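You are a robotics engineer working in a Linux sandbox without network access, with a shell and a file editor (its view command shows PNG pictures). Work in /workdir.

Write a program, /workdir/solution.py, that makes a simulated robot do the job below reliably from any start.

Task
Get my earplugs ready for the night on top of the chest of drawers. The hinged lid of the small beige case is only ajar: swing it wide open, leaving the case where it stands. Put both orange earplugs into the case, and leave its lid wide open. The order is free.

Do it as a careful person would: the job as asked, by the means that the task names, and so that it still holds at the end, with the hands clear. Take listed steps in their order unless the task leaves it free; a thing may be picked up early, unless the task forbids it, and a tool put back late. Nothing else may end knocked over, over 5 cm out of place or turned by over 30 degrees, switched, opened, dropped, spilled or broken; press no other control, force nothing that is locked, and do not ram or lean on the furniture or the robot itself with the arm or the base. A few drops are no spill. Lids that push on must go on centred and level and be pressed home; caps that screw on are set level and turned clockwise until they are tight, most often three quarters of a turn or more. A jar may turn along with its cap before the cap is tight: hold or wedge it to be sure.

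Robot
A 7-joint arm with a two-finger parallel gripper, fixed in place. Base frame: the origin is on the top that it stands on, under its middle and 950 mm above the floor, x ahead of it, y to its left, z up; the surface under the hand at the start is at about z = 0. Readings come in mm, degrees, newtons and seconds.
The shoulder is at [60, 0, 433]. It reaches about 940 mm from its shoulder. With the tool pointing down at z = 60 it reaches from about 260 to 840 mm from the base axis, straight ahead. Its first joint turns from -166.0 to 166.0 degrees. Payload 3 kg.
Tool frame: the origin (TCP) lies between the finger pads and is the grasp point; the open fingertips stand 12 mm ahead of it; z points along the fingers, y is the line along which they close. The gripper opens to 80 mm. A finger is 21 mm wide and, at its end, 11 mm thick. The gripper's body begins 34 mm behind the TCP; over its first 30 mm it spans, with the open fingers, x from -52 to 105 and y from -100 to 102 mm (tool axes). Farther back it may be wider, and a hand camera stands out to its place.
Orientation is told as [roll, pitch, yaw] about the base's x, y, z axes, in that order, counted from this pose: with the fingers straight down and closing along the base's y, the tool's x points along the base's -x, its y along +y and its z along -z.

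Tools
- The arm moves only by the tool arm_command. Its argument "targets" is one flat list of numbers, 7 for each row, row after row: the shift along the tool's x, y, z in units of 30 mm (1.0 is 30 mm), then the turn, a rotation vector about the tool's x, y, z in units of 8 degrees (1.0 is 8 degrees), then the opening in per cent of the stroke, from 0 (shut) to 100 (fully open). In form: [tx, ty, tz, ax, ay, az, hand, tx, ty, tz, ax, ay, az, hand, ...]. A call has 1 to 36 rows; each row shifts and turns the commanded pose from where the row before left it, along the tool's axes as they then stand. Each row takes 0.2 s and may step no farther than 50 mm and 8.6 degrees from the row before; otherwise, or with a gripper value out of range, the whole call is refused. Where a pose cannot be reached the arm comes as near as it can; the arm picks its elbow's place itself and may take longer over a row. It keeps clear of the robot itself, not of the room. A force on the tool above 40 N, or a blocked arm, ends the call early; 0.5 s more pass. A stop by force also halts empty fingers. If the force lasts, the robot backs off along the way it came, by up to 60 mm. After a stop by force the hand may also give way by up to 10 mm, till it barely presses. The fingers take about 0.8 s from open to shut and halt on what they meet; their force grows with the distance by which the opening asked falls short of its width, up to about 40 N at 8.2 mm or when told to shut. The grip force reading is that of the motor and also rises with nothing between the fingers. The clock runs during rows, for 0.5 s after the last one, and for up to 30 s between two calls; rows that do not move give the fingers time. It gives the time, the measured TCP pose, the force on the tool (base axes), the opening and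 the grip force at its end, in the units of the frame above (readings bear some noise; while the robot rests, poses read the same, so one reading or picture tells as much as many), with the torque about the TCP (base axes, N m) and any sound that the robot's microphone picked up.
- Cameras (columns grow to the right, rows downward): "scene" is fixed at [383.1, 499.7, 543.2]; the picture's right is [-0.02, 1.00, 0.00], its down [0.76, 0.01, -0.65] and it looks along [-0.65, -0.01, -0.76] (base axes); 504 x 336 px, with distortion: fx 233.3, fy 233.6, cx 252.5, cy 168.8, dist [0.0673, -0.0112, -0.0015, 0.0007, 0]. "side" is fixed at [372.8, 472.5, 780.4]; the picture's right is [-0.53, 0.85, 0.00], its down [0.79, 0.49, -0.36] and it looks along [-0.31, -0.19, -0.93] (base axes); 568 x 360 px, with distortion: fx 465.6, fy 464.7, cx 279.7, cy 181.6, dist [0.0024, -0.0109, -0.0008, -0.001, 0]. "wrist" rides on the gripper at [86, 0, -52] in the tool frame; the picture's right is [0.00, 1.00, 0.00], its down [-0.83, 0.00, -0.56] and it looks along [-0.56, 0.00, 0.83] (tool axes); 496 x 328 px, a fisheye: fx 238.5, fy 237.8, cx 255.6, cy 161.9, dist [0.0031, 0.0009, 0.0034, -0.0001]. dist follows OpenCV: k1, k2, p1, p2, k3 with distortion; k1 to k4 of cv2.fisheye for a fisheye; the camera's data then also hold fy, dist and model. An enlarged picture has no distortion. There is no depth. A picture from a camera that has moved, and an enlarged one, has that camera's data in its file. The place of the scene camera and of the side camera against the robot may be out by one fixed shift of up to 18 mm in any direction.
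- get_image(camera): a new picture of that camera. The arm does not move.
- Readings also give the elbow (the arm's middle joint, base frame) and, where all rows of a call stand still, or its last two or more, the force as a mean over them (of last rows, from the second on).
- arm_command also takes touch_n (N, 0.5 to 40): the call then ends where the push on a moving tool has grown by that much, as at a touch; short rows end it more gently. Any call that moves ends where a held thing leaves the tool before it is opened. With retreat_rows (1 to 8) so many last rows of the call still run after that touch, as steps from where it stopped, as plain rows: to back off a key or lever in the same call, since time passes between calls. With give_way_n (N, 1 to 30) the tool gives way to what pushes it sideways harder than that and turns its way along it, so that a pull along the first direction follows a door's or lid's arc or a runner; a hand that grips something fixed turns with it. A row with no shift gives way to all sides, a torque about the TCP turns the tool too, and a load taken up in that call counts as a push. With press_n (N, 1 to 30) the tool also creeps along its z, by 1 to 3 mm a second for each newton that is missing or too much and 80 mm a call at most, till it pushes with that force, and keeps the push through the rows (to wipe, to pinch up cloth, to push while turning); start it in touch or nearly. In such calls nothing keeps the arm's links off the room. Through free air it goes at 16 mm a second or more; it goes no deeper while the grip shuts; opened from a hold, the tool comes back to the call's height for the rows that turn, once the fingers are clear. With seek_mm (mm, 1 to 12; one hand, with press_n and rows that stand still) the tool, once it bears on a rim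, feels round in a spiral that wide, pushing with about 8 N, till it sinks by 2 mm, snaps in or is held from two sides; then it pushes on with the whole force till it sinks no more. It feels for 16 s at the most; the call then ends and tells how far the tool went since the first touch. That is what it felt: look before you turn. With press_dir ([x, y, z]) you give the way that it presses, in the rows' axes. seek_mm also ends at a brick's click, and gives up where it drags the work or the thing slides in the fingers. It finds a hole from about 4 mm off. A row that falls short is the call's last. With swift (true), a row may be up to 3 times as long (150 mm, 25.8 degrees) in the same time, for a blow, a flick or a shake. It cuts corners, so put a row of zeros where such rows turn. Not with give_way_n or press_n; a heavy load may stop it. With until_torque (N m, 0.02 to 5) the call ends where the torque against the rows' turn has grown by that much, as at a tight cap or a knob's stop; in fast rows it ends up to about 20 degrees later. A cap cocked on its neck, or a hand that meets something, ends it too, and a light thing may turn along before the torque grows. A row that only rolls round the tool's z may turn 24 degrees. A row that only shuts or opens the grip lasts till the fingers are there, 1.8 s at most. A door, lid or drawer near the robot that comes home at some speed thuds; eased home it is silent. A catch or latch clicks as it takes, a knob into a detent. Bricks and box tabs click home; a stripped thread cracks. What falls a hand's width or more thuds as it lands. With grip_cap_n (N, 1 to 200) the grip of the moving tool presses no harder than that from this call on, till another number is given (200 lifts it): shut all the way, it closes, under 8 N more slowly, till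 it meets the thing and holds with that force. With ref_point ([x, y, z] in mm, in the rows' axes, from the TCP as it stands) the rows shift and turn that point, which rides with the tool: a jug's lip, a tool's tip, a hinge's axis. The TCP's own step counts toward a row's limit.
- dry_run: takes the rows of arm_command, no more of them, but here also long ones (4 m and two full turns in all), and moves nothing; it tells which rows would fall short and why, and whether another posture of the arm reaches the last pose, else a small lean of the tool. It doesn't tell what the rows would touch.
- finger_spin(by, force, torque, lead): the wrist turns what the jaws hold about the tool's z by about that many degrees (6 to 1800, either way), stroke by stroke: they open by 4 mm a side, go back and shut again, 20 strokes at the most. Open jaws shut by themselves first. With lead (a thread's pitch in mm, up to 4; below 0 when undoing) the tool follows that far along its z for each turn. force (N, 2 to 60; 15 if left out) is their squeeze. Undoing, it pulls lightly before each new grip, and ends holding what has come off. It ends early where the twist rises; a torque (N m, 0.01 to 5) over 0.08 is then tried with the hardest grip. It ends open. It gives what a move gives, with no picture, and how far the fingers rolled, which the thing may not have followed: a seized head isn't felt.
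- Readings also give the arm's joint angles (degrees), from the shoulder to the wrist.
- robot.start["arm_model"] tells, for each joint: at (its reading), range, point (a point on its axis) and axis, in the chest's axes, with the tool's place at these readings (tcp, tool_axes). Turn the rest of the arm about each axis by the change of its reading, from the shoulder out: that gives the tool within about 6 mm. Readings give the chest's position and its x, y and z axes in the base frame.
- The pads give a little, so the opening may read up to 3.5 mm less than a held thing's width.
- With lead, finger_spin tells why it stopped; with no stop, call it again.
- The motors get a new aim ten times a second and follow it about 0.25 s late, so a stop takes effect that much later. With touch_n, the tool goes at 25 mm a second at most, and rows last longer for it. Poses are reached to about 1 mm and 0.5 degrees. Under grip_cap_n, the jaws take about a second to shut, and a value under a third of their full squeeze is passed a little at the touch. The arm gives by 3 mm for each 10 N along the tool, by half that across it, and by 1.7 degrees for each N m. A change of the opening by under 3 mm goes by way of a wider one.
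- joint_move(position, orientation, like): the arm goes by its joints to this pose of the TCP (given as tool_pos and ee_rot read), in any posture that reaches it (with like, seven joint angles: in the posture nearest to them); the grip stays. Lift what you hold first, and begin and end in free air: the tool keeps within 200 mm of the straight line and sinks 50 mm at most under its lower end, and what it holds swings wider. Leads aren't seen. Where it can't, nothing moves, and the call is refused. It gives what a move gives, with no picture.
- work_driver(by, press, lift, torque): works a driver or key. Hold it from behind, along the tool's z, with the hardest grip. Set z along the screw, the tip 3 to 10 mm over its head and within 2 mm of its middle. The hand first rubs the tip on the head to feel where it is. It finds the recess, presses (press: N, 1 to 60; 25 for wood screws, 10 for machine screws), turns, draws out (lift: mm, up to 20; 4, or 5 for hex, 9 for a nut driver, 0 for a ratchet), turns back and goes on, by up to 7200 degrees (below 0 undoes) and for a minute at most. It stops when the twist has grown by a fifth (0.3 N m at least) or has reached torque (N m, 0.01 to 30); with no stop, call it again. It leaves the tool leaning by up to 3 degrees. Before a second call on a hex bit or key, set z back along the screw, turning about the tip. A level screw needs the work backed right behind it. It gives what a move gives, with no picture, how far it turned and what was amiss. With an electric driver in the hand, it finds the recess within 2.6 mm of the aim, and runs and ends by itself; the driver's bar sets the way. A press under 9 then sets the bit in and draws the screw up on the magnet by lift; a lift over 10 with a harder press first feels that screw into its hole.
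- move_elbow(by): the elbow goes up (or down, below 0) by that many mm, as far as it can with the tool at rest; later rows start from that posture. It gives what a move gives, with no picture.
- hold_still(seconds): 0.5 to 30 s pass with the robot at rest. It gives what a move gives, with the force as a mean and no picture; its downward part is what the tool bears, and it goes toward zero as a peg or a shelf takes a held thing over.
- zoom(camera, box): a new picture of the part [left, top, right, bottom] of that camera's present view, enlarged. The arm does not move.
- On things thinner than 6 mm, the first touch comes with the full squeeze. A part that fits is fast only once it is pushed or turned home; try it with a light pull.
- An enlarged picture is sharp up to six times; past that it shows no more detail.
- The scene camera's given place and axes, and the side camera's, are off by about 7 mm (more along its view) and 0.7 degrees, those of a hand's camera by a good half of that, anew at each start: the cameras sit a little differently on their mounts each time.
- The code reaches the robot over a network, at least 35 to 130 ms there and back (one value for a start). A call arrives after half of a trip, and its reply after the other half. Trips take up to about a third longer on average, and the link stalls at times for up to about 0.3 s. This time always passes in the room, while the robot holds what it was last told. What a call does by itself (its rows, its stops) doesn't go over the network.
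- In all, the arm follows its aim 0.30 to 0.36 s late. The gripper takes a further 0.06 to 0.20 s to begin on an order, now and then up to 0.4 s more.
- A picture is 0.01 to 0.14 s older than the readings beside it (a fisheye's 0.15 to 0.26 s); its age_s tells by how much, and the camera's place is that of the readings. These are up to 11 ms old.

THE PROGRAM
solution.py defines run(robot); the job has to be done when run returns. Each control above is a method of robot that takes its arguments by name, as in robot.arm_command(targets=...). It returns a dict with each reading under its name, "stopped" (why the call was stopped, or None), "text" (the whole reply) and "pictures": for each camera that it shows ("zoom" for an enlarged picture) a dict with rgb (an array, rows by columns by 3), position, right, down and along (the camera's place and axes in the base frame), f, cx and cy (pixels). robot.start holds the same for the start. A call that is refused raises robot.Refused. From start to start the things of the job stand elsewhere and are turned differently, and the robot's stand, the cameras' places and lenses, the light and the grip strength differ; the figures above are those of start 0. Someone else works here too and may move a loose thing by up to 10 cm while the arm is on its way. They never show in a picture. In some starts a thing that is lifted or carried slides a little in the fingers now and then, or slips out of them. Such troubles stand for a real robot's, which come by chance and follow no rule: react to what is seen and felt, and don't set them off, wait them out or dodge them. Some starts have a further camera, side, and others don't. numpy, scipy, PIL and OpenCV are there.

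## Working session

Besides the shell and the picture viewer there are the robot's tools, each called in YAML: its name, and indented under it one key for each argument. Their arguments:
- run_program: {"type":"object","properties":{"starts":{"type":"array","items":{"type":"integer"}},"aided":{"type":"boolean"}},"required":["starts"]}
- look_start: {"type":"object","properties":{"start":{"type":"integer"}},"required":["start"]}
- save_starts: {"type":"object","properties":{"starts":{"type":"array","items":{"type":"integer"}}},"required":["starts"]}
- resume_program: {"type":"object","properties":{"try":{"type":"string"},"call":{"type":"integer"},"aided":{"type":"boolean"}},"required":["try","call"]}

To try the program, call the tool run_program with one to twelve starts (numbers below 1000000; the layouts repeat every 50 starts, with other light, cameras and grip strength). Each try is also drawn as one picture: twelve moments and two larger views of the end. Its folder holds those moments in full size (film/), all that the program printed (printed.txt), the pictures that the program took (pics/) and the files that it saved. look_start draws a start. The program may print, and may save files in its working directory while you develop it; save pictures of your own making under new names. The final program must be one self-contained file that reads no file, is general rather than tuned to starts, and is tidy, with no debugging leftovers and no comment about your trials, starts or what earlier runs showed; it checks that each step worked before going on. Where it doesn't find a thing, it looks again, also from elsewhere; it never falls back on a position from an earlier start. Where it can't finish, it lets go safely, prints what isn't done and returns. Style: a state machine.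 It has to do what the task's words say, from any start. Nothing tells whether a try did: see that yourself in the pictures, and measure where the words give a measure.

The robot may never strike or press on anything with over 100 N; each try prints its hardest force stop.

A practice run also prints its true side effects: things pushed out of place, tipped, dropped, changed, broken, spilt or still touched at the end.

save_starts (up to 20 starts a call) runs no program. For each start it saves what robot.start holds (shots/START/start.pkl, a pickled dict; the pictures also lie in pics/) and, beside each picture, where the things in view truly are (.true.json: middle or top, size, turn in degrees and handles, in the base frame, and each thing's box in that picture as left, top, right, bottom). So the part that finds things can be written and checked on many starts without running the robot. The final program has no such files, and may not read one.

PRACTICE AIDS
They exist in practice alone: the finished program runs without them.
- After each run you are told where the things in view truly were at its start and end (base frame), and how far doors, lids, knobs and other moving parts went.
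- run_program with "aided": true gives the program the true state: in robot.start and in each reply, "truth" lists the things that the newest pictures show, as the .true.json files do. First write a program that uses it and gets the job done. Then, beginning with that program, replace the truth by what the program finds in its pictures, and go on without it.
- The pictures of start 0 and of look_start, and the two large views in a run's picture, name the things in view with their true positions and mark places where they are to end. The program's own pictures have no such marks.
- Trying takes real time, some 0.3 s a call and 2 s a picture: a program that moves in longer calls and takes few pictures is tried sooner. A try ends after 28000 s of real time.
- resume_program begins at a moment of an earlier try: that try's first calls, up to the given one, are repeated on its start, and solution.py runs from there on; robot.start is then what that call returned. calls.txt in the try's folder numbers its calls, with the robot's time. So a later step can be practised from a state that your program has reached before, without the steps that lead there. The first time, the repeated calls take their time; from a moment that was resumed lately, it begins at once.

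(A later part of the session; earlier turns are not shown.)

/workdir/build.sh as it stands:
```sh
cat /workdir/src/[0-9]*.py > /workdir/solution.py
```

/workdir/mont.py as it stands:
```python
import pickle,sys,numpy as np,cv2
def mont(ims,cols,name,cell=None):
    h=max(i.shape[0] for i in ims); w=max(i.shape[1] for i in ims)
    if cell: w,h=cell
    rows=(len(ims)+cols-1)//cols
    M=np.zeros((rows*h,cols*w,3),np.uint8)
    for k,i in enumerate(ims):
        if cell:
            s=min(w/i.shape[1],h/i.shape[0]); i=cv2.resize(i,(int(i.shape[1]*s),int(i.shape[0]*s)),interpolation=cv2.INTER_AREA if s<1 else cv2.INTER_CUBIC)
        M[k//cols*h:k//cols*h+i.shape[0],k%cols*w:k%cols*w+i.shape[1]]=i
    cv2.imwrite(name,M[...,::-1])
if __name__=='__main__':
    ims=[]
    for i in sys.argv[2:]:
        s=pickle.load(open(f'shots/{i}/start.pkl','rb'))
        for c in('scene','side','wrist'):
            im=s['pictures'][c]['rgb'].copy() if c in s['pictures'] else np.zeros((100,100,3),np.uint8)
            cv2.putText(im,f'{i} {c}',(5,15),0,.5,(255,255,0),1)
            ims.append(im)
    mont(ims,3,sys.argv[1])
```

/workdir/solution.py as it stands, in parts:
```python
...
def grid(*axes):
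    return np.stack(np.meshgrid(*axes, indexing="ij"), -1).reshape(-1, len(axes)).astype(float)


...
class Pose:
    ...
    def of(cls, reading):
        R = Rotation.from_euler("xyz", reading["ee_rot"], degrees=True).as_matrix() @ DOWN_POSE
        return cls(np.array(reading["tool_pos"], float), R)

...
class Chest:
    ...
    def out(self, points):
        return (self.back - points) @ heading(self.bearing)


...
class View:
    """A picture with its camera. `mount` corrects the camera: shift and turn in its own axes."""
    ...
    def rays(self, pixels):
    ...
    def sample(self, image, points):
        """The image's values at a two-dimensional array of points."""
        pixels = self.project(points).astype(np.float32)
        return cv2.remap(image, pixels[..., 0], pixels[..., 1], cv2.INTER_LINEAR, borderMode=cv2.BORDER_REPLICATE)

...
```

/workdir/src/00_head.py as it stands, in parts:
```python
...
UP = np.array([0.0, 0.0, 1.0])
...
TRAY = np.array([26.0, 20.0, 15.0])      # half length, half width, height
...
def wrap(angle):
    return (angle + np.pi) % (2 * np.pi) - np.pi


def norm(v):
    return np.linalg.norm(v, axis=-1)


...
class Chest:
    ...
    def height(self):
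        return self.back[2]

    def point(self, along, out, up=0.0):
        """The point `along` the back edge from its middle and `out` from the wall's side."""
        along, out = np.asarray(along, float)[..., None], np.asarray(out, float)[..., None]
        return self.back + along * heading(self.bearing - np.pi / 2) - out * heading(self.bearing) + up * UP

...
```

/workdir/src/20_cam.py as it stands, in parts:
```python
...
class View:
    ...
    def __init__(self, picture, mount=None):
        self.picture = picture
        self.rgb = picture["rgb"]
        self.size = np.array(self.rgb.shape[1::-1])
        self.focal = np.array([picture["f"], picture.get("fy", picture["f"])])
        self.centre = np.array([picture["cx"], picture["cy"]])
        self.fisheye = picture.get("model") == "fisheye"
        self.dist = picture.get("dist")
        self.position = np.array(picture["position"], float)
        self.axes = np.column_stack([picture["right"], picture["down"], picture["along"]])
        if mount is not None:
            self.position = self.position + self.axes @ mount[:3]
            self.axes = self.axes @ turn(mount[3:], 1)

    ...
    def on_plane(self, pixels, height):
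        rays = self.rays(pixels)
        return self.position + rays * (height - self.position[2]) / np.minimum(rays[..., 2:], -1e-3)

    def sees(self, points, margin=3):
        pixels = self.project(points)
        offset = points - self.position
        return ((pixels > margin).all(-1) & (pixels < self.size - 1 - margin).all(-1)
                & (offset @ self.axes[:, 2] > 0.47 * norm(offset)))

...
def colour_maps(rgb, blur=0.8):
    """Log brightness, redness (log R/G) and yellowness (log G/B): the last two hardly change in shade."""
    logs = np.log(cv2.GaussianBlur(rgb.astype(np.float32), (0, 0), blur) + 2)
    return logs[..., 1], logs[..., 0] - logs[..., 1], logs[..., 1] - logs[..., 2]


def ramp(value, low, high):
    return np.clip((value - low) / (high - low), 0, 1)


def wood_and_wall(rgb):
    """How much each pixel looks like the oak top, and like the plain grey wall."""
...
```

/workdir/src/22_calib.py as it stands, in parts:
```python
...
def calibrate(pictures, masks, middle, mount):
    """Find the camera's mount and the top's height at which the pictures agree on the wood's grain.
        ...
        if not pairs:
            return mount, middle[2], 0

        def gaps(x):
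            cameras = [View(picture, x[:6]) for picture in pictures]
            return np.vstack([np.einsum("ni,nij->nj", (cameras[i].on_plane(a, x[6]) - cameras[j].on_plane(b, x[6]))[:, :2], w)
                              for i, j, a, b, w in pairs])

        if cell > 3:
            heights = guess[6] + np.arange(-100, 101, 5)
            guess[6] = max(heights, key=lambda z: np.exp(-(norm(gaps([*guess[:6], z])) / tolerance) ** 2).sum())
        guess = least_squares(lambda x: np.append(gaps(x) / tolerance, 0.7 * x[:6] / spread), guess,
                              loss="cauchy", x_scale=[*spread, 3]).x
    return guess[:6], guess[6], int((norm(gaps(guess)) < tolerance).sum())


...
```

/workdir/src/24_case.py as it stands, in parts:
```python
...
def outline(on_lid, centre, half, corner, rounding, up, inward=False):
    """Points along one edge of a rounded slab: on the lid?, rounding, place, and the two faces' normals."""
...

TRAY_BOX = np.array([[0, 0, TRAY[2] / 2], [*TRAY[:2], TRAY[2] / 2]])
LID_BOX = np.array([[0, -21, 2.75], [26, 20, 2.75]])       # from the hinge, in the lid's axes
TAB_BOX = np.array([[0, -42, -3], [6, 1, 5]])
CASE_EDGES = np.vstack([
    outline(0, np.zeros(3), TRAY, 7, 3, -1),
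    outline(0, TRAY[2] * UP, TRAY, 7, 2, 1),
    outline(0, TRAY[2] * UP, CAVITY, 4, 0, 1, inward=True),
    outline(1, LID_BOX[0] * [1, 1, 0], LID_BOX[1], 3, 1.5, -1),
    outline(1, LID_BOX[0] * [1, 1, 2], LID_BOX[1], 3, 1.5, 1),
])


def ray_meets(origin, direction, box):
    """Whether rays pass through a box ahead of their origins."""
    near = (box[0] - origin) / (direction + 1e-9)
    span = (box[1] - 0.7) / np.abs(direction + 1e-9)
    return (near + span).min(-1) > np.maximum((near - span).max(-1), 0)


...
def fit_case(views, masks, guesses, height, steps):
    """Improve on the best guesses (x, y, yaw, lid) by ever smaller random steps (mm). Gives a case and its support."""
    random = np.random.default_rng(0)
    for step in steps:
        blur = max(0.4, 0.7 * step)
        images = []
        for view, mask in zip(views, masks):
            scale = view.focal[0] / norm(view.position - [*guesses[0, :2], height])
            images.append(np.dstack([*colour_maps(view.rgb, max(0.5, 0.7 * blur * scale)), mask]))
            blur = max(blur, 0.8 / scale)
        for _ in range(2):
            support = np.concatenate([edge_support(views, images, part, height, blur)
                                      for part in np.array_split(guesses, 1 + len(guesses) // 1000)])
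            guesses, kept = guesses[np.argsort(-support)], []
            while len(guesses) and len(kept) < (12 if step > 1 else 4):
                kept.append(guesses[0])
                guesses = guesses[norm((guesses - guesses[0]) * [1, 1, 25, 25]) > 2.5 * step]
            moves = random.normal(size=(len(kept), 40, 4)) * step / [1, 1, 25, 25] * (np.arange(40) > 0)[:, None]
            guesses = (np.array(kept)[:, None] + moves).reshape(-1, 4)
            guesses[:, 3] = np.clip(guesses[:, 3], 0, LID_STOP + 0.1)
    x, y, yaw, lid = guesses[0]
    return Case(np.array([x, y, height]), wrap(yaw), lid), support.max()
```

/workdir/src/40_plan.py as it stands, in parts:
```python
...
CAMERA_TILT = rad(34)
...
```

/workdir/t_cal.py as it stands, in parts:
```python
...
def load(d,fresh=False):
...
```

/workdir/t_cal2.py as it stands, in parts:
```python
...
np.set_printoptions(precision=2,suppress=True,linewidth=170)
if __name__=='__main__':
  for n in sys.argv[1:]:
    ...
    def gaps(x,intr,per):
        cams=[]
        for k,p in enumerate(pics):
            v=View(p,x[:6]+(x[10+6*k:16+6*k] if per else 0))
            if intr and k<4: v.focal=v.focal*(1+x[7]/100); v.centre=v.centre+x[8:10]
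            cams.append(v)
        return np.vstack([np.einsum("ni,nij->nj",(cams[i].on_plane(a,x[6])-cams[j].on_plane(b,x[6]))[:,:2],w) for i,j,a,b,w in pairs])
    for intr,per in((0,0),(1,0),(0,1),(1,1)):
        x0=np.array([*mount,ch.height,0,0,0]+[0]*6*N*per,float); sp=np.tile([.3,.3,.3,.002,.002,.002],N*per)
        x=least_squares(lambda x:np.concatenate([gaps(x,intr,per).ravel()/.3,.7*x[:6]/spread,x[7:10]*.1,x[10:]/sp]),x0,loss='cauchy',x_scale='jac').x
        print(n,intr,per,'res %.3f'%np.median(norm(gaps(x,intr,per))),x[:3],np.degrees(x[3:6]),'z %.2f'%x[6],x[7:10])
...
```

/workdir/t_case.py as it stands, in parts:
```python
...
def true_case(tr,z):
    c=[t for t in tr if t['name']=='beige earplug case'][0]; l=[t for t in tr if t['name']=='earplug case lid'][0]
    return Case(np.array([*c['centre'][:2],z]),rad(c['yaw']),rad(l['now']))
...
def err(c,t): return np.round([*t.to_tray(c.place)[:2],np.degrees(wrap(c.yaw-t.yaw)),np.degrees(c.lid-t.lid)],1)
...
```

```bash
cd /workdir; cat runs/004_start0/calls.txt | head -30; ls runs/004_start0/pics | head -50; python3 - <<'EOF'
import pickle,numpy as np
o=pickle.load(open('runs/011_start19/out.pkl','rb'))
from solution import *
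for x in o['survey']+o['case']+o['plug']:
    v=View(x[0]); P=Pose.of(x[1])
    print(x[1]['tool_pos'],x[1]['ee_rot'],((v.position-P.p)@P.R).round(2),np.degrees(Rotation.from_matrix(P.R.T@v.axes).as_rotvec()).round(2),x[0]['f'],x[0]['cx'],x[0]['cy'],x[0]['age_s'])
EOF
```

```text
1 2.2 s arm_command
2 2.3 s get_image
3 2.4 s zoom
4 4.4 s arm_command
5 4.5 s get_image
6 4.7 s zoom
7 6.7 s arm_command
8 6.8 s get_image
9 7.0 s zoom
10 9.4 s arm_command
11 9.5 s get_image
12 9.6 s zoom
13 11.3 s arm_command
14 12.9 s hold_still
15 13.1 s get_image
16 13.2 s zoom
000_scene.json
000_scene.png
000_side.json
000_side.png
000_wrist.json
000_wrist.png
002_wrist.json
002_wrist.png
003_zoom.json
003_zoom.png
005_wrist.json
005_wrist.png
006_zoom.json
006_zoom.png
009_wrist.json
009_wrist.png
010_zoom.json
010_zoom.png
012_wrist.json
012_wrist.png
013_zoom.json
013_zoom.png
017_wrist.json
017_wrist.png
018_zoom.json
018_zoom.png
[263.7, 440.2, 306.4] [0.0, 29.1, 44.8] [ 86.39   0.88 -51.25] [-26.88 -26.76  87.09] 238.5 255.6 161.9 0.226
[200.8, 434.3, 262.4] [-0.1, 13.8, -4.9] [ 86.86   0.35 -51.36] [-26.77 -26.69  87.17] 238.5 255.6 161.9 0.222
[278.4, 334.8, 216.7] [0.1, 0.0, 104.9] [ 86.05   0.64 -51.4 ] [-26.83 -26.84  87.08] 238.5 255.6 161.9 0.215
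[294.2, 426.1, 234.2] [0.1, 14.1, 174.9] [ 85.7   -0.18 -51.58] [-26.86 -26.9   87.1 ] 238.5 255.6 161.9 0.217
[113.9, 448.5, 146.3] [-0.1, -10.8, 104.9] [ 86.32   0.22 -51.79] [-26.83 -26.82  87.08] 591.7 249.8 247.5 0.225
[125.0, 484.9, 119.7] [0.1, -10.9, 134.7] [ 85.94   0.16 -51.07] [-26.85 -26.9   87.06] 592.1 249.6 250.6 0.223
[156.1, 438.4, 92.7] [0.2, 0.0, 45.1] [ 86.48   0.83 -51.6 ] [-26.83 -26.79  87.08] 792.3 253.8 247.4 0.206
```

```bash
cd /workdir; cat runs/004_start0/pics/018_zoom.json | head -c 900; echo; python3 - <<'EOF'
import pickle,json,numpy as np
from solution import *
o=pickle.load(open('runs/004_start0/out.pkl','rb'))
print(type(o), [type(x) for x in (o if isinstance(o,list) else o.values())][:10])
def walk(x):
    if isinstance(x,dict):
        if 'rgb' in x: yield x
        else:
            for v in x.values(): yield from walk(v)
    elif isinstance(x,(list,tuple)):
        for v in x: yield from walk(v)
P=list(walk(o))
for a,b in zip(P,P[1:]):
    if a.get('model')=='fisheye' and b['rgb'].shape[0]==496:
        A,B=View(a),View(b); B.axes=A.axes; B.position=A.position
        px=grid(np.arange(496),np.arange(496)).reshape(496,496,2).transpose(1,0,2)
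        pts=B.position+B.rays(px)*200
        w=A.sample(a['rgb'].astype(np.float32).mean(2),pts); z=cv2.GaussianBlur(b['rgb'].astype(np.float32).mean(2),(0,0),1.5)
        out=[]
        for r,c in((128,128),(128,368),(248,248),(368,128),(368,368)):
            M=np.eye(2,3,dtype=np.float32)
            try:
                cc,M=cv2.findTransformECC(z[r-100:r+100,c-100:c+100],w[r-100:r+100,c-100:c+100],M,cv2.MOTION_TRANSLATION); out.append((M[:,2]/(b['f']/238.5)).round(2).tolist())
            except: pass
        print(b['f'],b['cx'],b['cy'],out,np.abs(np.array(a['position'])-b['position']).max())
EOF
```

```text
{"position": [250.4, 391.2, 129.8], "right": [-0.7088, 0.7054, 0.0004], "down": [0.5816, 0.584, 0.5663], "along": [0.3992, 0.4016, -0.8242], "f": 519.5, "cx": 243.4, "cy": -25.7, "age_s": 0.215}
<class 'list'> [<class 'dict'>, <class 'dict'>, <class 'dict'>, <class 'dict'>, <class 'dict'>, <class 'dict'>, <class 'dict'>, <class 'dict'>, <class 'dict'>, <class 'dict'>]
746.4 235.9 220.1 [[-0.550000011920929, -0.05000000074505806], [-0.8199999928474426, -0.8100000023841858], [-0.7400000095367432, -0.019999999552965164], [-0.8600000143051147, -0.03999999910593033], [-0.3199999928474426, 0.6800000071525574]] 0.09999999999999432
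748.9 246.4 233.8 [[-0.9399999976158142, -0.6000000238418579], [0.20999999344348907, -0.7099999785423279], [-0.5799999833106995, -0.6800000071525574], [-0.5799999833106995, -0.7099999785423279], [-0.4099999964237213, 0.09000000357627869]] 0.09999999999999432
747.7 246.4 223.7 [[-1.0700000524520874, -0.23999999463558197], [-0.2199999988079071, -0.3499999940395355], [-0.699999988079071, -0.28999999165534973], [-0.9399999976158142, -0.47999998927116394], [-0.5299999713897705, -0.36000001430511475]] 0.0
1387.7 245.6 247.1 [[-0.9599999785423279, -0.8500000238418579], [-0.7900000214576721, -0.1899999976158142], [-0.8700000047683716, -0.28999999165534973], [-1.2599999904632568, -0.25999999046325684], [-0.699999988079071, -0.1899999976158142]] 0.09999999999999432
519.5 243.4 -25.7 [[-0.38999998569488525, -0.41999998688697815], [-0.75, -0.4300000071525574], [-0.550000011920929, -0.5600000023841858], [-0.30000001192092896, -0.7799999713897705], [-0.5099999904632568, -0.6100000143051147]] 0.09999999999999432
```

```bash
cd /workdir; python3 - <<'EOF'
s=open('src/20_cam.py').read()
s=s.replace('''np.array([picture["cx"], picture["cy"]])''','''np.array([picture["cx"], picture["cy"]]) - 0.5     # counted from the first pixel's middle''')
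open('src/20_cam.py','w').write(s)
s=open('t_cal2.py').read()
s=s.replace('''return np.vstack([np.einsum("ni,nij->nj",(cams[i].on_plane(a,x[6])-cams[j].on_plane(b,x[6]))[:,:2],w) for''','''return np.vstack([np.einsum("ni,nij->nj",(cams[i].on_plane(a,x[6])-cams[j].on_plane(b,x[6]))[:,:2],w)*(views[i].position[2]+views[j].position[2]-2*ch.height)/(cams[i].position[2]+cams[j].position[2]-2*x[6]) for''')
s=s.replace("sp=np.tile([.3,.3,.3,.002,.002,.002],N*per)","sp=np.tile([.3,.3,.3,.001,.001,.001],N*per)")
s=s.replace("gaps(x,intr,per).ravel()/.3,","rob(gaps(x,intr,per).ravel()/.3)*.3,").replace(",loss='cauchy'","")
s=s.replace("if __name__","def rob(r): return np.sign(r)*np.sqrt(np.log1p(r*r))\nif __name__")
open('t_cal2.py','w').write(s)
EOF
sh build.sh; python3 t_cal2.py 10 19 42 22
```

```text
10 0 0 res 0.251 [ 2.72 -0.03  6.83] [ 0.55 -0.18  0.04] z 150.47 [0. 0. 0.]
10 1 0 res 0.250 [ 2.93 -0.11  6.02] [ 0.65 -0.26  0.12] z 150.27 [ 0.06 -0.2  -0.43]
10 0 1 res 0.169 [2.85 0.52 4.65] [ 0.56 -0.18  0.02] z 151.85 [ 0. -0. -0.]
10 1 1 res 0.163 [2.91 0.58 4.68] [ 0.49 -0.16  0.05] z 152.10 [0.11 0.14 0.34]
[[ 0.01 -0.02 -0.04 -0.02  0.02 -0.02]
 [ 0.23  0.09 -0.03 -0.04  0.01 -0.  ]
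 [ 0.13  0.22  0.09 -0.02  0.    0.01]
 [-0.07 -0.01 -0.19  0.03 -0.01  0.01]
 [-0.29 -0.01  0.01  0.   -0.04  0.  ]
 [-0.02 -0.2   0.15  0.04  0.    0.01]
 [ 0.04 -0.07  0.03  0.01  0.    0.  ]]
19 0 0 res 0.262 [ 2.1  -0.64  1.12] [0.13 0.39 0.17] z -0.76 [0. 0. 0.]
19 1 0 res 0.246 [ 2.18 -0.81  1.58] [0.15 0.23 0.2 ] z -0.81 [ 0.14 -0.61 -0.17]
19 0 1 res 0.178 [ 1.57 -0.12  0.59] [0.14 0.47 0.05] z 0.32 [ 0. -0.  0.]
19 1 1 res 0.174 [ 1.55 -0.16  0.45] [0.12 0.46 0.04] z 0.48 [ 0.14 -0.05  0.07]
[[ 0.02  0.05 -0.18  0.03 -0.    0.  ]
 [ 0.06  0.01 -0.27  0.01  0.01  0.  ]
 [ 0.01  0.04  0.13 -0.05  0.03 -0.01]
 [ 0.11 -0.    0.25  0.   -0.01  0.01]
 [-0.02 -0.04  0.12  0.01  0.   -0.  ]
 [-0.01 -0.08 -0.03  0.01 -0.   -0.  ]
 [-0.17  0.03 -0.01 -0.01 -0.02  0.  ]]
42 0 0 res 0.259 [ 0.45  0.7  -1.02] [-0.56  0.06 -0.33] z 0.29 [0. 0. 0.]
42 1 0 res 0.243 [ 0.51  0.68 -0.67] [-0.5  -0.08 -0.3 ] z 0.28 [ 0.08 -0.51 -0.24]
42 0 1 res 0.187 [ 0.82  0.84 -0.05] [-0.53 -0.02 -0.22] z 0.27 [ 0.  0. -0.]
42 1 1 res 0.185 [ 0.77  0.83 -0.3 ] [-0.52 -0.07 -0.23] z 0.50 [ 0.14 -0.31 -0.11]
[[ 0.13  0.04  0.04  0.04  0.02 -0.01]
 [ 0.09 -0.   -0.22  0.02  0.01  0.01]
 [-0.1  -0.07  0.14 -0.05  0.01 -0.01]
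 [ 0.16  0.14 -0.06 -0.04 -0.02  0.  ]
 [-0.04 -0.07  0.07  0.01 -0.    0.01]
 [-0.08 -0.03 -0.03  0.   -0.01  0.  ]
 [-0.16 -0.    0.06  0.   -0.02  0.  ]]
22 0 0 res 0.262 [1.47 1.08 0.8 ] [ 0.02  0.27 -0.14] z 149.97 [0. 0. 0.]
22 1 0 res 0.236 [ 1.92  1.08 -0.1 ] [0.11 0.11 0.01] z 149.72 [ 0.02 -0.38 -0.31]
22 0 1 res 0.185 [ 2.21  1.59 -1.13] [ 0.07  0.16 -0.02] z 150.81 [ 0. -0. -0.]
22 1 1 res 0.182 [ 2.22  1.61 -0.68] [ 0.04  0.16 -0.02] z 150.93 [ 0.12 -0.01  0.18]
[[ 0.14 -0.01  0.03  0.01  0.03  0.01]
 [ 0.1   0.05 -0.11 -0.06  0.01 -0.  ]
 [-0.01  0.13  0.2  -0.01  0.01  0.01]
 [-0.02  0.11 -0.15  0.02 -0.03 -0.02]
 [-0.23 -0.02  0.04  0.   -0.02 -0.01]
 [ 0.01 -0.27 -0.    0.04  0.01  0.01]
 [ 0.02  0.01 -0.01 -0.    0.   -0.  ]]
```

```bash
cd /workdir; python3 - <<'EOF'
s=open('src/24_case.py').read()
a=s.index('TRAY_BOX ='); b=s.index('def ray_meets')
s=s[:a]+'''CASE_EDGES = np.vstack([
    outline(0, np.zeros(3), TRAY, 7, 5.5, -1),
    outline(0, TRAY[2] * UP, TRAY, 7, 3, 1),
    outline(0, TRAY[2] * UP, CAVITY, 4, 0, 1, inward=True),
    outline(1, LID_BOX[0] - LID_BOX[1] * UP, LID_BOX[1], 3, 2.2, -1),
    outline(1, LID_BOX[0] + LID_BOX[1] * UP, LID_BOX[1], 3, 1.9, 1),
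])


'''+s[b:]
open('src/24_case.py','w').write(s)
s=open('src/00_head.py').read()
a=s.index('TRAY = '); b=s.index('LID_STOP')
s=s[:a]+'''TRAY = np.array([26.2, 20.4, 15.3])      # half length, half width, height
CAVITY = np.array([20.6, 15.3])          # half length, half width
HINGE = np.array([0.0, 21.0, 15.0])
TRAY_BOX = np.array([[0, 0, TRAY[2] / 2], [*TRAY[:2], TRAY[2] / 2]])      # boxes are (centre, half size)
LID_BOX = np.array([[0, -21.1, 3.5], [26.8, 20.7, 3.0]])                  # from the hinge, turning with the lid
TAB_BOX = np.array([[0, -42.5, -2.0], [6.0, 1.0, 5.5]])                   # the latch at the lid's free edge
'''+s[b:]
open('src/00_head.py','w').write(s)
s=open('src/22_calib.py').read()
a=s.index('        def gaps(x):'); b=s.index('        if cell > 3')
s=s[:a]+'''        def gaps(x):
            cameras, rows = [View(picture, x[:6]) for picture in pictures], []
            for i, j, a, b, sharpness in pairs:
                gap = (cameras[i].on_plane(a, x[6]) - cameras[j].on_plane(b, x[6]))[:, None, :2]
                rows.append((gap @ sharpness)[:, 0] * 600 / (cameras[i].position[2] + cameras[j].position[2] - 2 * x[6]))
            return np.vstack(rows)

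'''+s[b:]
open('src/22_calib.py','w').write(s)
EOF
cat > src/26_plug.py <<'EOF'
# ---------------------------------------------------------------- the plugs

@dataclass
class Plug:
    place: np.ndarray     # its middle
    yaw: float            # of its axis
    length: float         # of the orange patch that shows it


def orange(view):
    """How much each pixel looks like a plug: far redder than the wood."""
    light, red, yellow = colour_maps(view.rgb, 0.5 if view.fisheye else 1.0)
    wood = wood_and_wall(view.rgb)[0] > 0.5
    usual = np.median(red[wood]) if wood.mean() > 0.05 else 0.17
    return (ramp(red - usual, 0.1, 0.4) * ramp(yellow, 0.1, 0.25) * ramp(light, 2.0, 2.5)).astype(np.float32)


def plugs_in(view, mask, middle, reach):
    """The orange patches within `reach` of a point, taken to lie at its height."""
    cell = 0.4
    side = np.arange(-reach, reach, cell)
    points = (middle + grid(side, side, [0])).reshape(len(side), len(side), 3)
    patch = (view.sample(orange(view) * mask, points) * view.sees(points) > 0.5).astype(np.uint8)
    count, labels = cv2.connectedComponents(cv2.dilate(patch, np.ones((5, 5))))
    plugs = []
    for spots in (points[(labels == k) & (patch > 0)] for k in range(1, count)):
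        if len(spots) * cell ** 2 > 12:
            centre = spots.mean(0)
            axis = np.linalg.svd(spots - centre, full_matrices=False)[2][0]
            low, high = np.percentile((spots - centre) @ axis, [0.5, 99.5])
            plugs.append(Plug(centre + axis * (low + high) / 2, np.arctan2(axis[1], axis[0]), high - low))
    return plugs


EOF
sh build.sh
cat > t_cal3.py <<'EOF'
from t_case import *
np.set_printoptions(precision=1,suppress=True,linewidth=190)
CAM_AXES=np.array([[0,1,0],[-np.cos(CAMERA_TILT),0,-np.sin(CAMERA_TILT)],[-np.sin(CAMERA_TILT),0,np.cos(CAMERA_TILT)]]).T
E={k:[] for k in 'ab'}
for d in sorted(glob.glob('runs/011_start*')):
    o,i,mount,ch,views,masks=load(d); one=np.ones((496,496),np.float32)
    T=true_case(o['case'][0][2],ch.height); z0=round(ch.height/150)*150
    for k in 'ab':
        pics=[v.picture for v in views]; ms=list(masks)
        if k=='b': pics+=[x[0] for x in o['case']]; ms+=[one]*2
        m,z,n=calibrate(pics,ms,ch.point(0,235),mount)
        vs=[View(x[0],m) for x in o['case']]
        c,s=fit_case(vs,[one]*2,np.array([[*T.place[:2],T.yaw,T.lid]]),z,(1.5,1,.6,.4,.2))
        v=View(o['plug'][0][0],m); tp=[np.array(t['centre']) for t in o['plug'][0][2] if t['name']=='orange earplug']
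        P=plugs_in(v,one,v.on_plane([248,248],z+4),40)[0]; tp=min(tp,key=lambda t:norm(t-P.place))
        e=[z-z0,*err(c,T),*(P.place-tp)[:2]]; E[k].append(e)
        print(i,k,np.array(e),round(s,2),round(P.length,1),round(np.degrees(wrap(2*(P.yaw-ch.bearing)+np.pi)/2),1))
for k in E: print(k,np.sqrt(np.mean(np.square(E[k]),0))*10)
EOF
python3 t_cal3.py
```

```text
0 a [-0.4  0.6 -0.3 -0.1 -0.2  1.3  0.1] 0.71 24.9 -0.1
0 b [-0.4  0.5 -0.3 -0.5 -0.6  1.3  0. ] 0.71 25.4 -0.1
10 a [-0.3 -0.9 -1.  -0.7 -0.3  1.   0.7] 0.51 24.8 0.3
10 b [ 0.5 -0.3 -0.6  0.2 -0.8  0.6  0.1] 0.73 24.8 0.6
19 a [-0.8  0.3 -1.6 -0.2 -1.8 -1.2  1.8] 0.33 24.6 -0.6
19 b [-0.8  0.3 -1.7 -1.1 -1.1 -1.1  2. ] 0.41 24.9 -0.4
22 a [-0.3  0.8 -1.6  0.2 -0.9  0.8 -1. ] 0.4 24.3 0.3
22 b [ 0.   0.2 -1.4 -0.   0.3  0.4 -1.1] 0.5 24.3 0.3
23 a [-1.3  0.4 -0.6 -0.1  0.   0.4 -1.2] 0.58 25.4 -0.2
23 b [-1.3  0.4 -0.6  0.2 -0.4  0.4 -1.2] 0.65 24.9 -0.1
29 a [-0.6 -0.1  0.3 -0.3 -1.3  0.2  1.1] 0.53 24.6 -0.0
29 b [-0.7 -0.2  0.2 -0.4 -0.8  0.3  1.1] 0.61 24.6 0.1
3 a [-0.5  0.4 -1.2  0.3 -0.1  2.1  0. ] 0.68 24.8 -0.1
3 b [-0.3  0.4 -1.1  0.3 -0.1  2.2  0.2] 0.67 25.1 -0.3
4 a [-1.1 -0.6  0.1  0.   0.9  1.   0.1] 0.53 24.9 -0.7
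4 b [-0.9 -0.7  0.4 -0.4  0.7  0.8 -0.1] 0.55 24.9 -0.8
42 a [ 0.3 -0.8  1.1  0.4  0.  -0.1  0.3] 0.57 25.2 -0.1
42 b [ 0.4 -0.8  1.  -0.   0.3 -0.3  0.4] 0.54 25.1 -0.1
47 a [-0.9  0.3 -0.3 -0.7 -0.1 -0.5  0.4] 0.79 24.8 0.7
47 b [-0.8  0.3 -0.4 -0.9 -0.2 -0.7  0.2] 0.78 24.8 0.8
48 a [ 0.5  0.8 -1.1  0.5 -2.4 -1.   1.3] 0.26 24.6 -0.4
48 b [ 0.7  0.6 -0.8  0.6 -0.9 -1.1  1.4] 0.28 24.8 -0.5
7 a [-0.7  0.5 -0.3  0.5 -0.2 -0.7  0.2] 0.84 24.8 0.7
7 b [-0.6  0.6 -0.4  0.2 -0.4 -0.9  0.2] 0.8 24.8 0.3
a [ 7.   5.9  9.4  4.  10.2 10.1  9. ]
b [7.  4.8 8.7 5.1 6.3 9.9 9.1]
```

```bash
cd /workdir; cat > t_col.py <<'EOF'
from t_case import *
np.set_printoptions(precision=2,suppress=True,linewidth=190)
ims=[]
for d in sorted(glob.glob('runs/011_start*')):
    o,i,mount,ch,views,masks=load(d); T=true_case(o['case'][0][2],ch.height)
    tr=sum([x[1]['truth'] for x in o['survey']],[])+o['start']['truth']
    cl=[t for t in tr if t['name']=='face cloth'][0]; cc=np.array(cl['centre']); cc=cc+(T.place-cc)/norm(T.place-cc)*80
    cg=np.array([t for t in tr if 'charger' in t['name']][0]['centre'])
    R=[];maps=[]
    P=ch.point(np.arange(-450,450,3.)[None],np.arange(-30,480,3.)[:,None],16)
    for v,m in zip(views,masks):
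        im=np.dstack(colour_maps(v.rgb)); w=(wood_and_wall(v.rgb)[0]>.5)&(m>0); im=im-np.median(im[w],0)
        f=lambda p:np.median(v.sample(im,(p+grid([-5,0,5],[-5,0,5],[0]))[None])[0],0) if v.sees(p) and v.sample(m,p[None,None])[0,0]>.9 else np.full(3,np.nan)
        R.append([*f(T.place+[0,0,22]),*f(cc),*f(cg),*f(ch.point(0,-8,40))])
        maps.append(np.where(((v.sample(m,P)>.9)&v.sees(P))[...,None],v.sample(im,P),np.nan))
    R=np.array(R); print(i,'case',np.nanmin(R[:,:3],0),np.nanmax(R[:,:3],0),'cloth',np.nanmedian(R[:,3:6],0),'chg',np.nanmedian(R[:,6:9],0),'wall',np.nanmedian(R[:,9:],0))
    M=np.nan_to_num(np.nanmedian(maps,0)); ims.append(np.clip(128+M*[100,600,400],0,255).astype(np.uint8))
mont(ims,4,'v/a.png',cell=(480,280))
EOF
python3 t_col.py 2>/dev/null
```

```text
0 case [-0.07 -0.13 -0.19] [ 0.19 -0.1  -0.11] cloth [-0.89 -0.18 -0.23] chg [-1.12 -0.18 -0.27] wall [ 0.12 -0.18 -0.18]
10 case [ 0.06 -0.09 -0.13] [ 0.1  -0.08 -0.11] cloth [ 0.33 -0.19 -0.26] chg [-0.88 -0.18 -0.25] wall [ 0.15 -0.18 -0.19]
```

View /workdir/v/a.png

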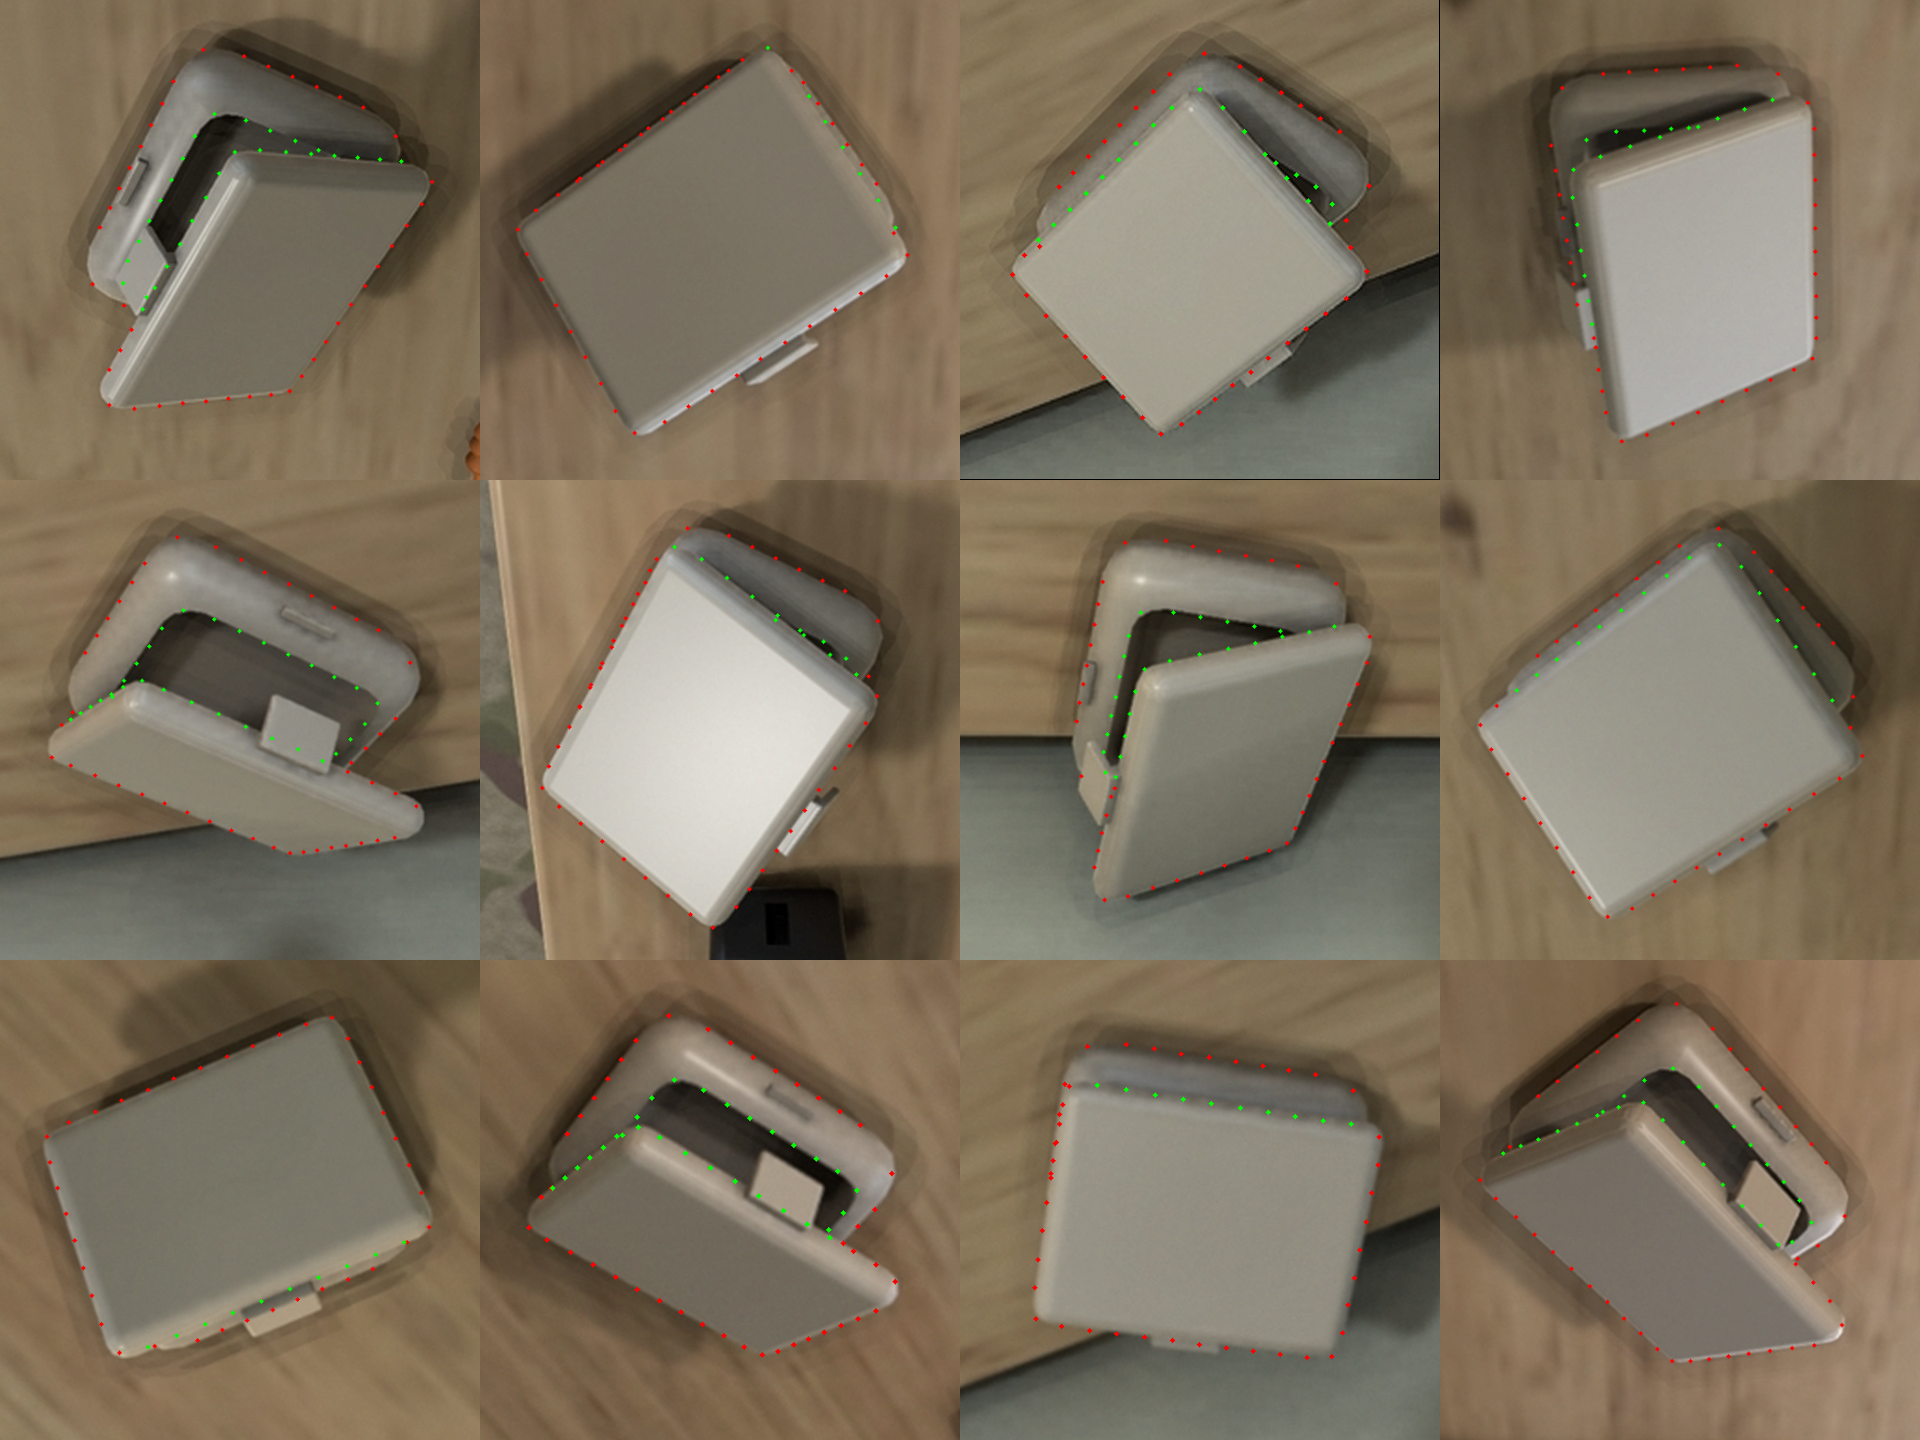

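```bash
cd /workdir; sed -i "s/cl=\[t for t in tr if t\['name'\]=='face cloth'\]\[0\]; cc=np.array(cl\['centre'\])/cc=np.array(([t['centre'] for t in tr if t['name']=='face cloth']+[[0,0,0.]])[0])/" t_col.py; python3 t_col.py 2>&1 | grep -v Warn | grep -v nanm | cut -c1-170
```

```text
0 case [-0.07 -0.13 -0.19] [ 0.19 -0.1  -0.11] cloth [-0.89 -0.18 -0.23] chg [-1.12 -0.18 -0.27] wall [ 0.12 -0.18 -0.18]
10 case [ 0.06 -0.09 -0.13] [ 0.1  -0.08 -0.11] cloth [ 0.33 -0.19 -0.26] chg [-0.88 -0.18 -0.25] wall [ 0.15 -0.18 -0.19]
19 case [-0.02 -0.12 -0.17] [ 0.34 -0.11 -0.16] cloth [-1.1  -0.23 -0.33] chg [-0.79 -0.2  -0.28] wall [ 0.09 -0.18 -0.17]
22 case [ 0.35 -0.12 -0.19] [ 0.47 -0.11 -0.17] cloth [ 0.26 -0.2  -0.26] chg [-0.91 -0.2  -0.27] wall [ 0.18 -0.18 -0.19]
23 case [-0.14 -0.1  -0.11] [-0.06 -0.09 -0.11] cloth [ 0.03 -0.19 -0.24] chg [-1.19 -0.19 -0.26] wall [ 0.08 -0.18 -0.18]
29 case [ 0.36 -0.14 -0.22] [ 0.59 -0.11 -0.18] cloth [-1.38 -0.16 -0.21] chg [-1.04 -0.2  -0.28] wall [ 0.12 -0.18 -0.18]
3 case [-0.29 -0.11 -0.15] [-0.07 -0.09 -0.12] cloth [-1.5  -0.1  -0.19] chg [-0.86 -0.19 -0.29] wall [ 0.1  -0.18 -0.18]
4 case [ 0.25 -0.14 -0.21] [ 0.3  -0.13 -0.2 ] cloth [-0.98 -0.19 -0.23] chg [-1.04 -0.2  -0.3 ] wall [ 0.1  -0.19 -0.18]
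42 case [-0.57 -0.11 -0.14] [-0.05 -0.07 -0.13] cloth [-1.49 -0.13 -0.21] chg [-1.14 -0.2  -0.27] wall [ 0.12 -0.18 -0.18]
47 case [-0.13 -0.11 -0.16] [ 0.12 -0.11 -0.12] cloth [ 0.29 -0.2  -0.26] chg [-0.99 -0.18 -0.28] wall [ 0.14 -0.19 -0.19]
48 case [ 0.12 -0.13 -0.19] [ 0.17 -0.12 -0.18] cloth [-1.11 -0.24 -0.35] chg [-0.84 -0.19 -0.29] wall [ 0.08 -0.18 -0.17]
7 case [ 0.06 -0.15 -0.23] [ 0.14 -0.13 -0.2 ] cloth [ 0.32 -0.2  -0.26] chg [-1.02 -0.17 -0.26] wall [ 0.16 -0.18 -0.19]
```

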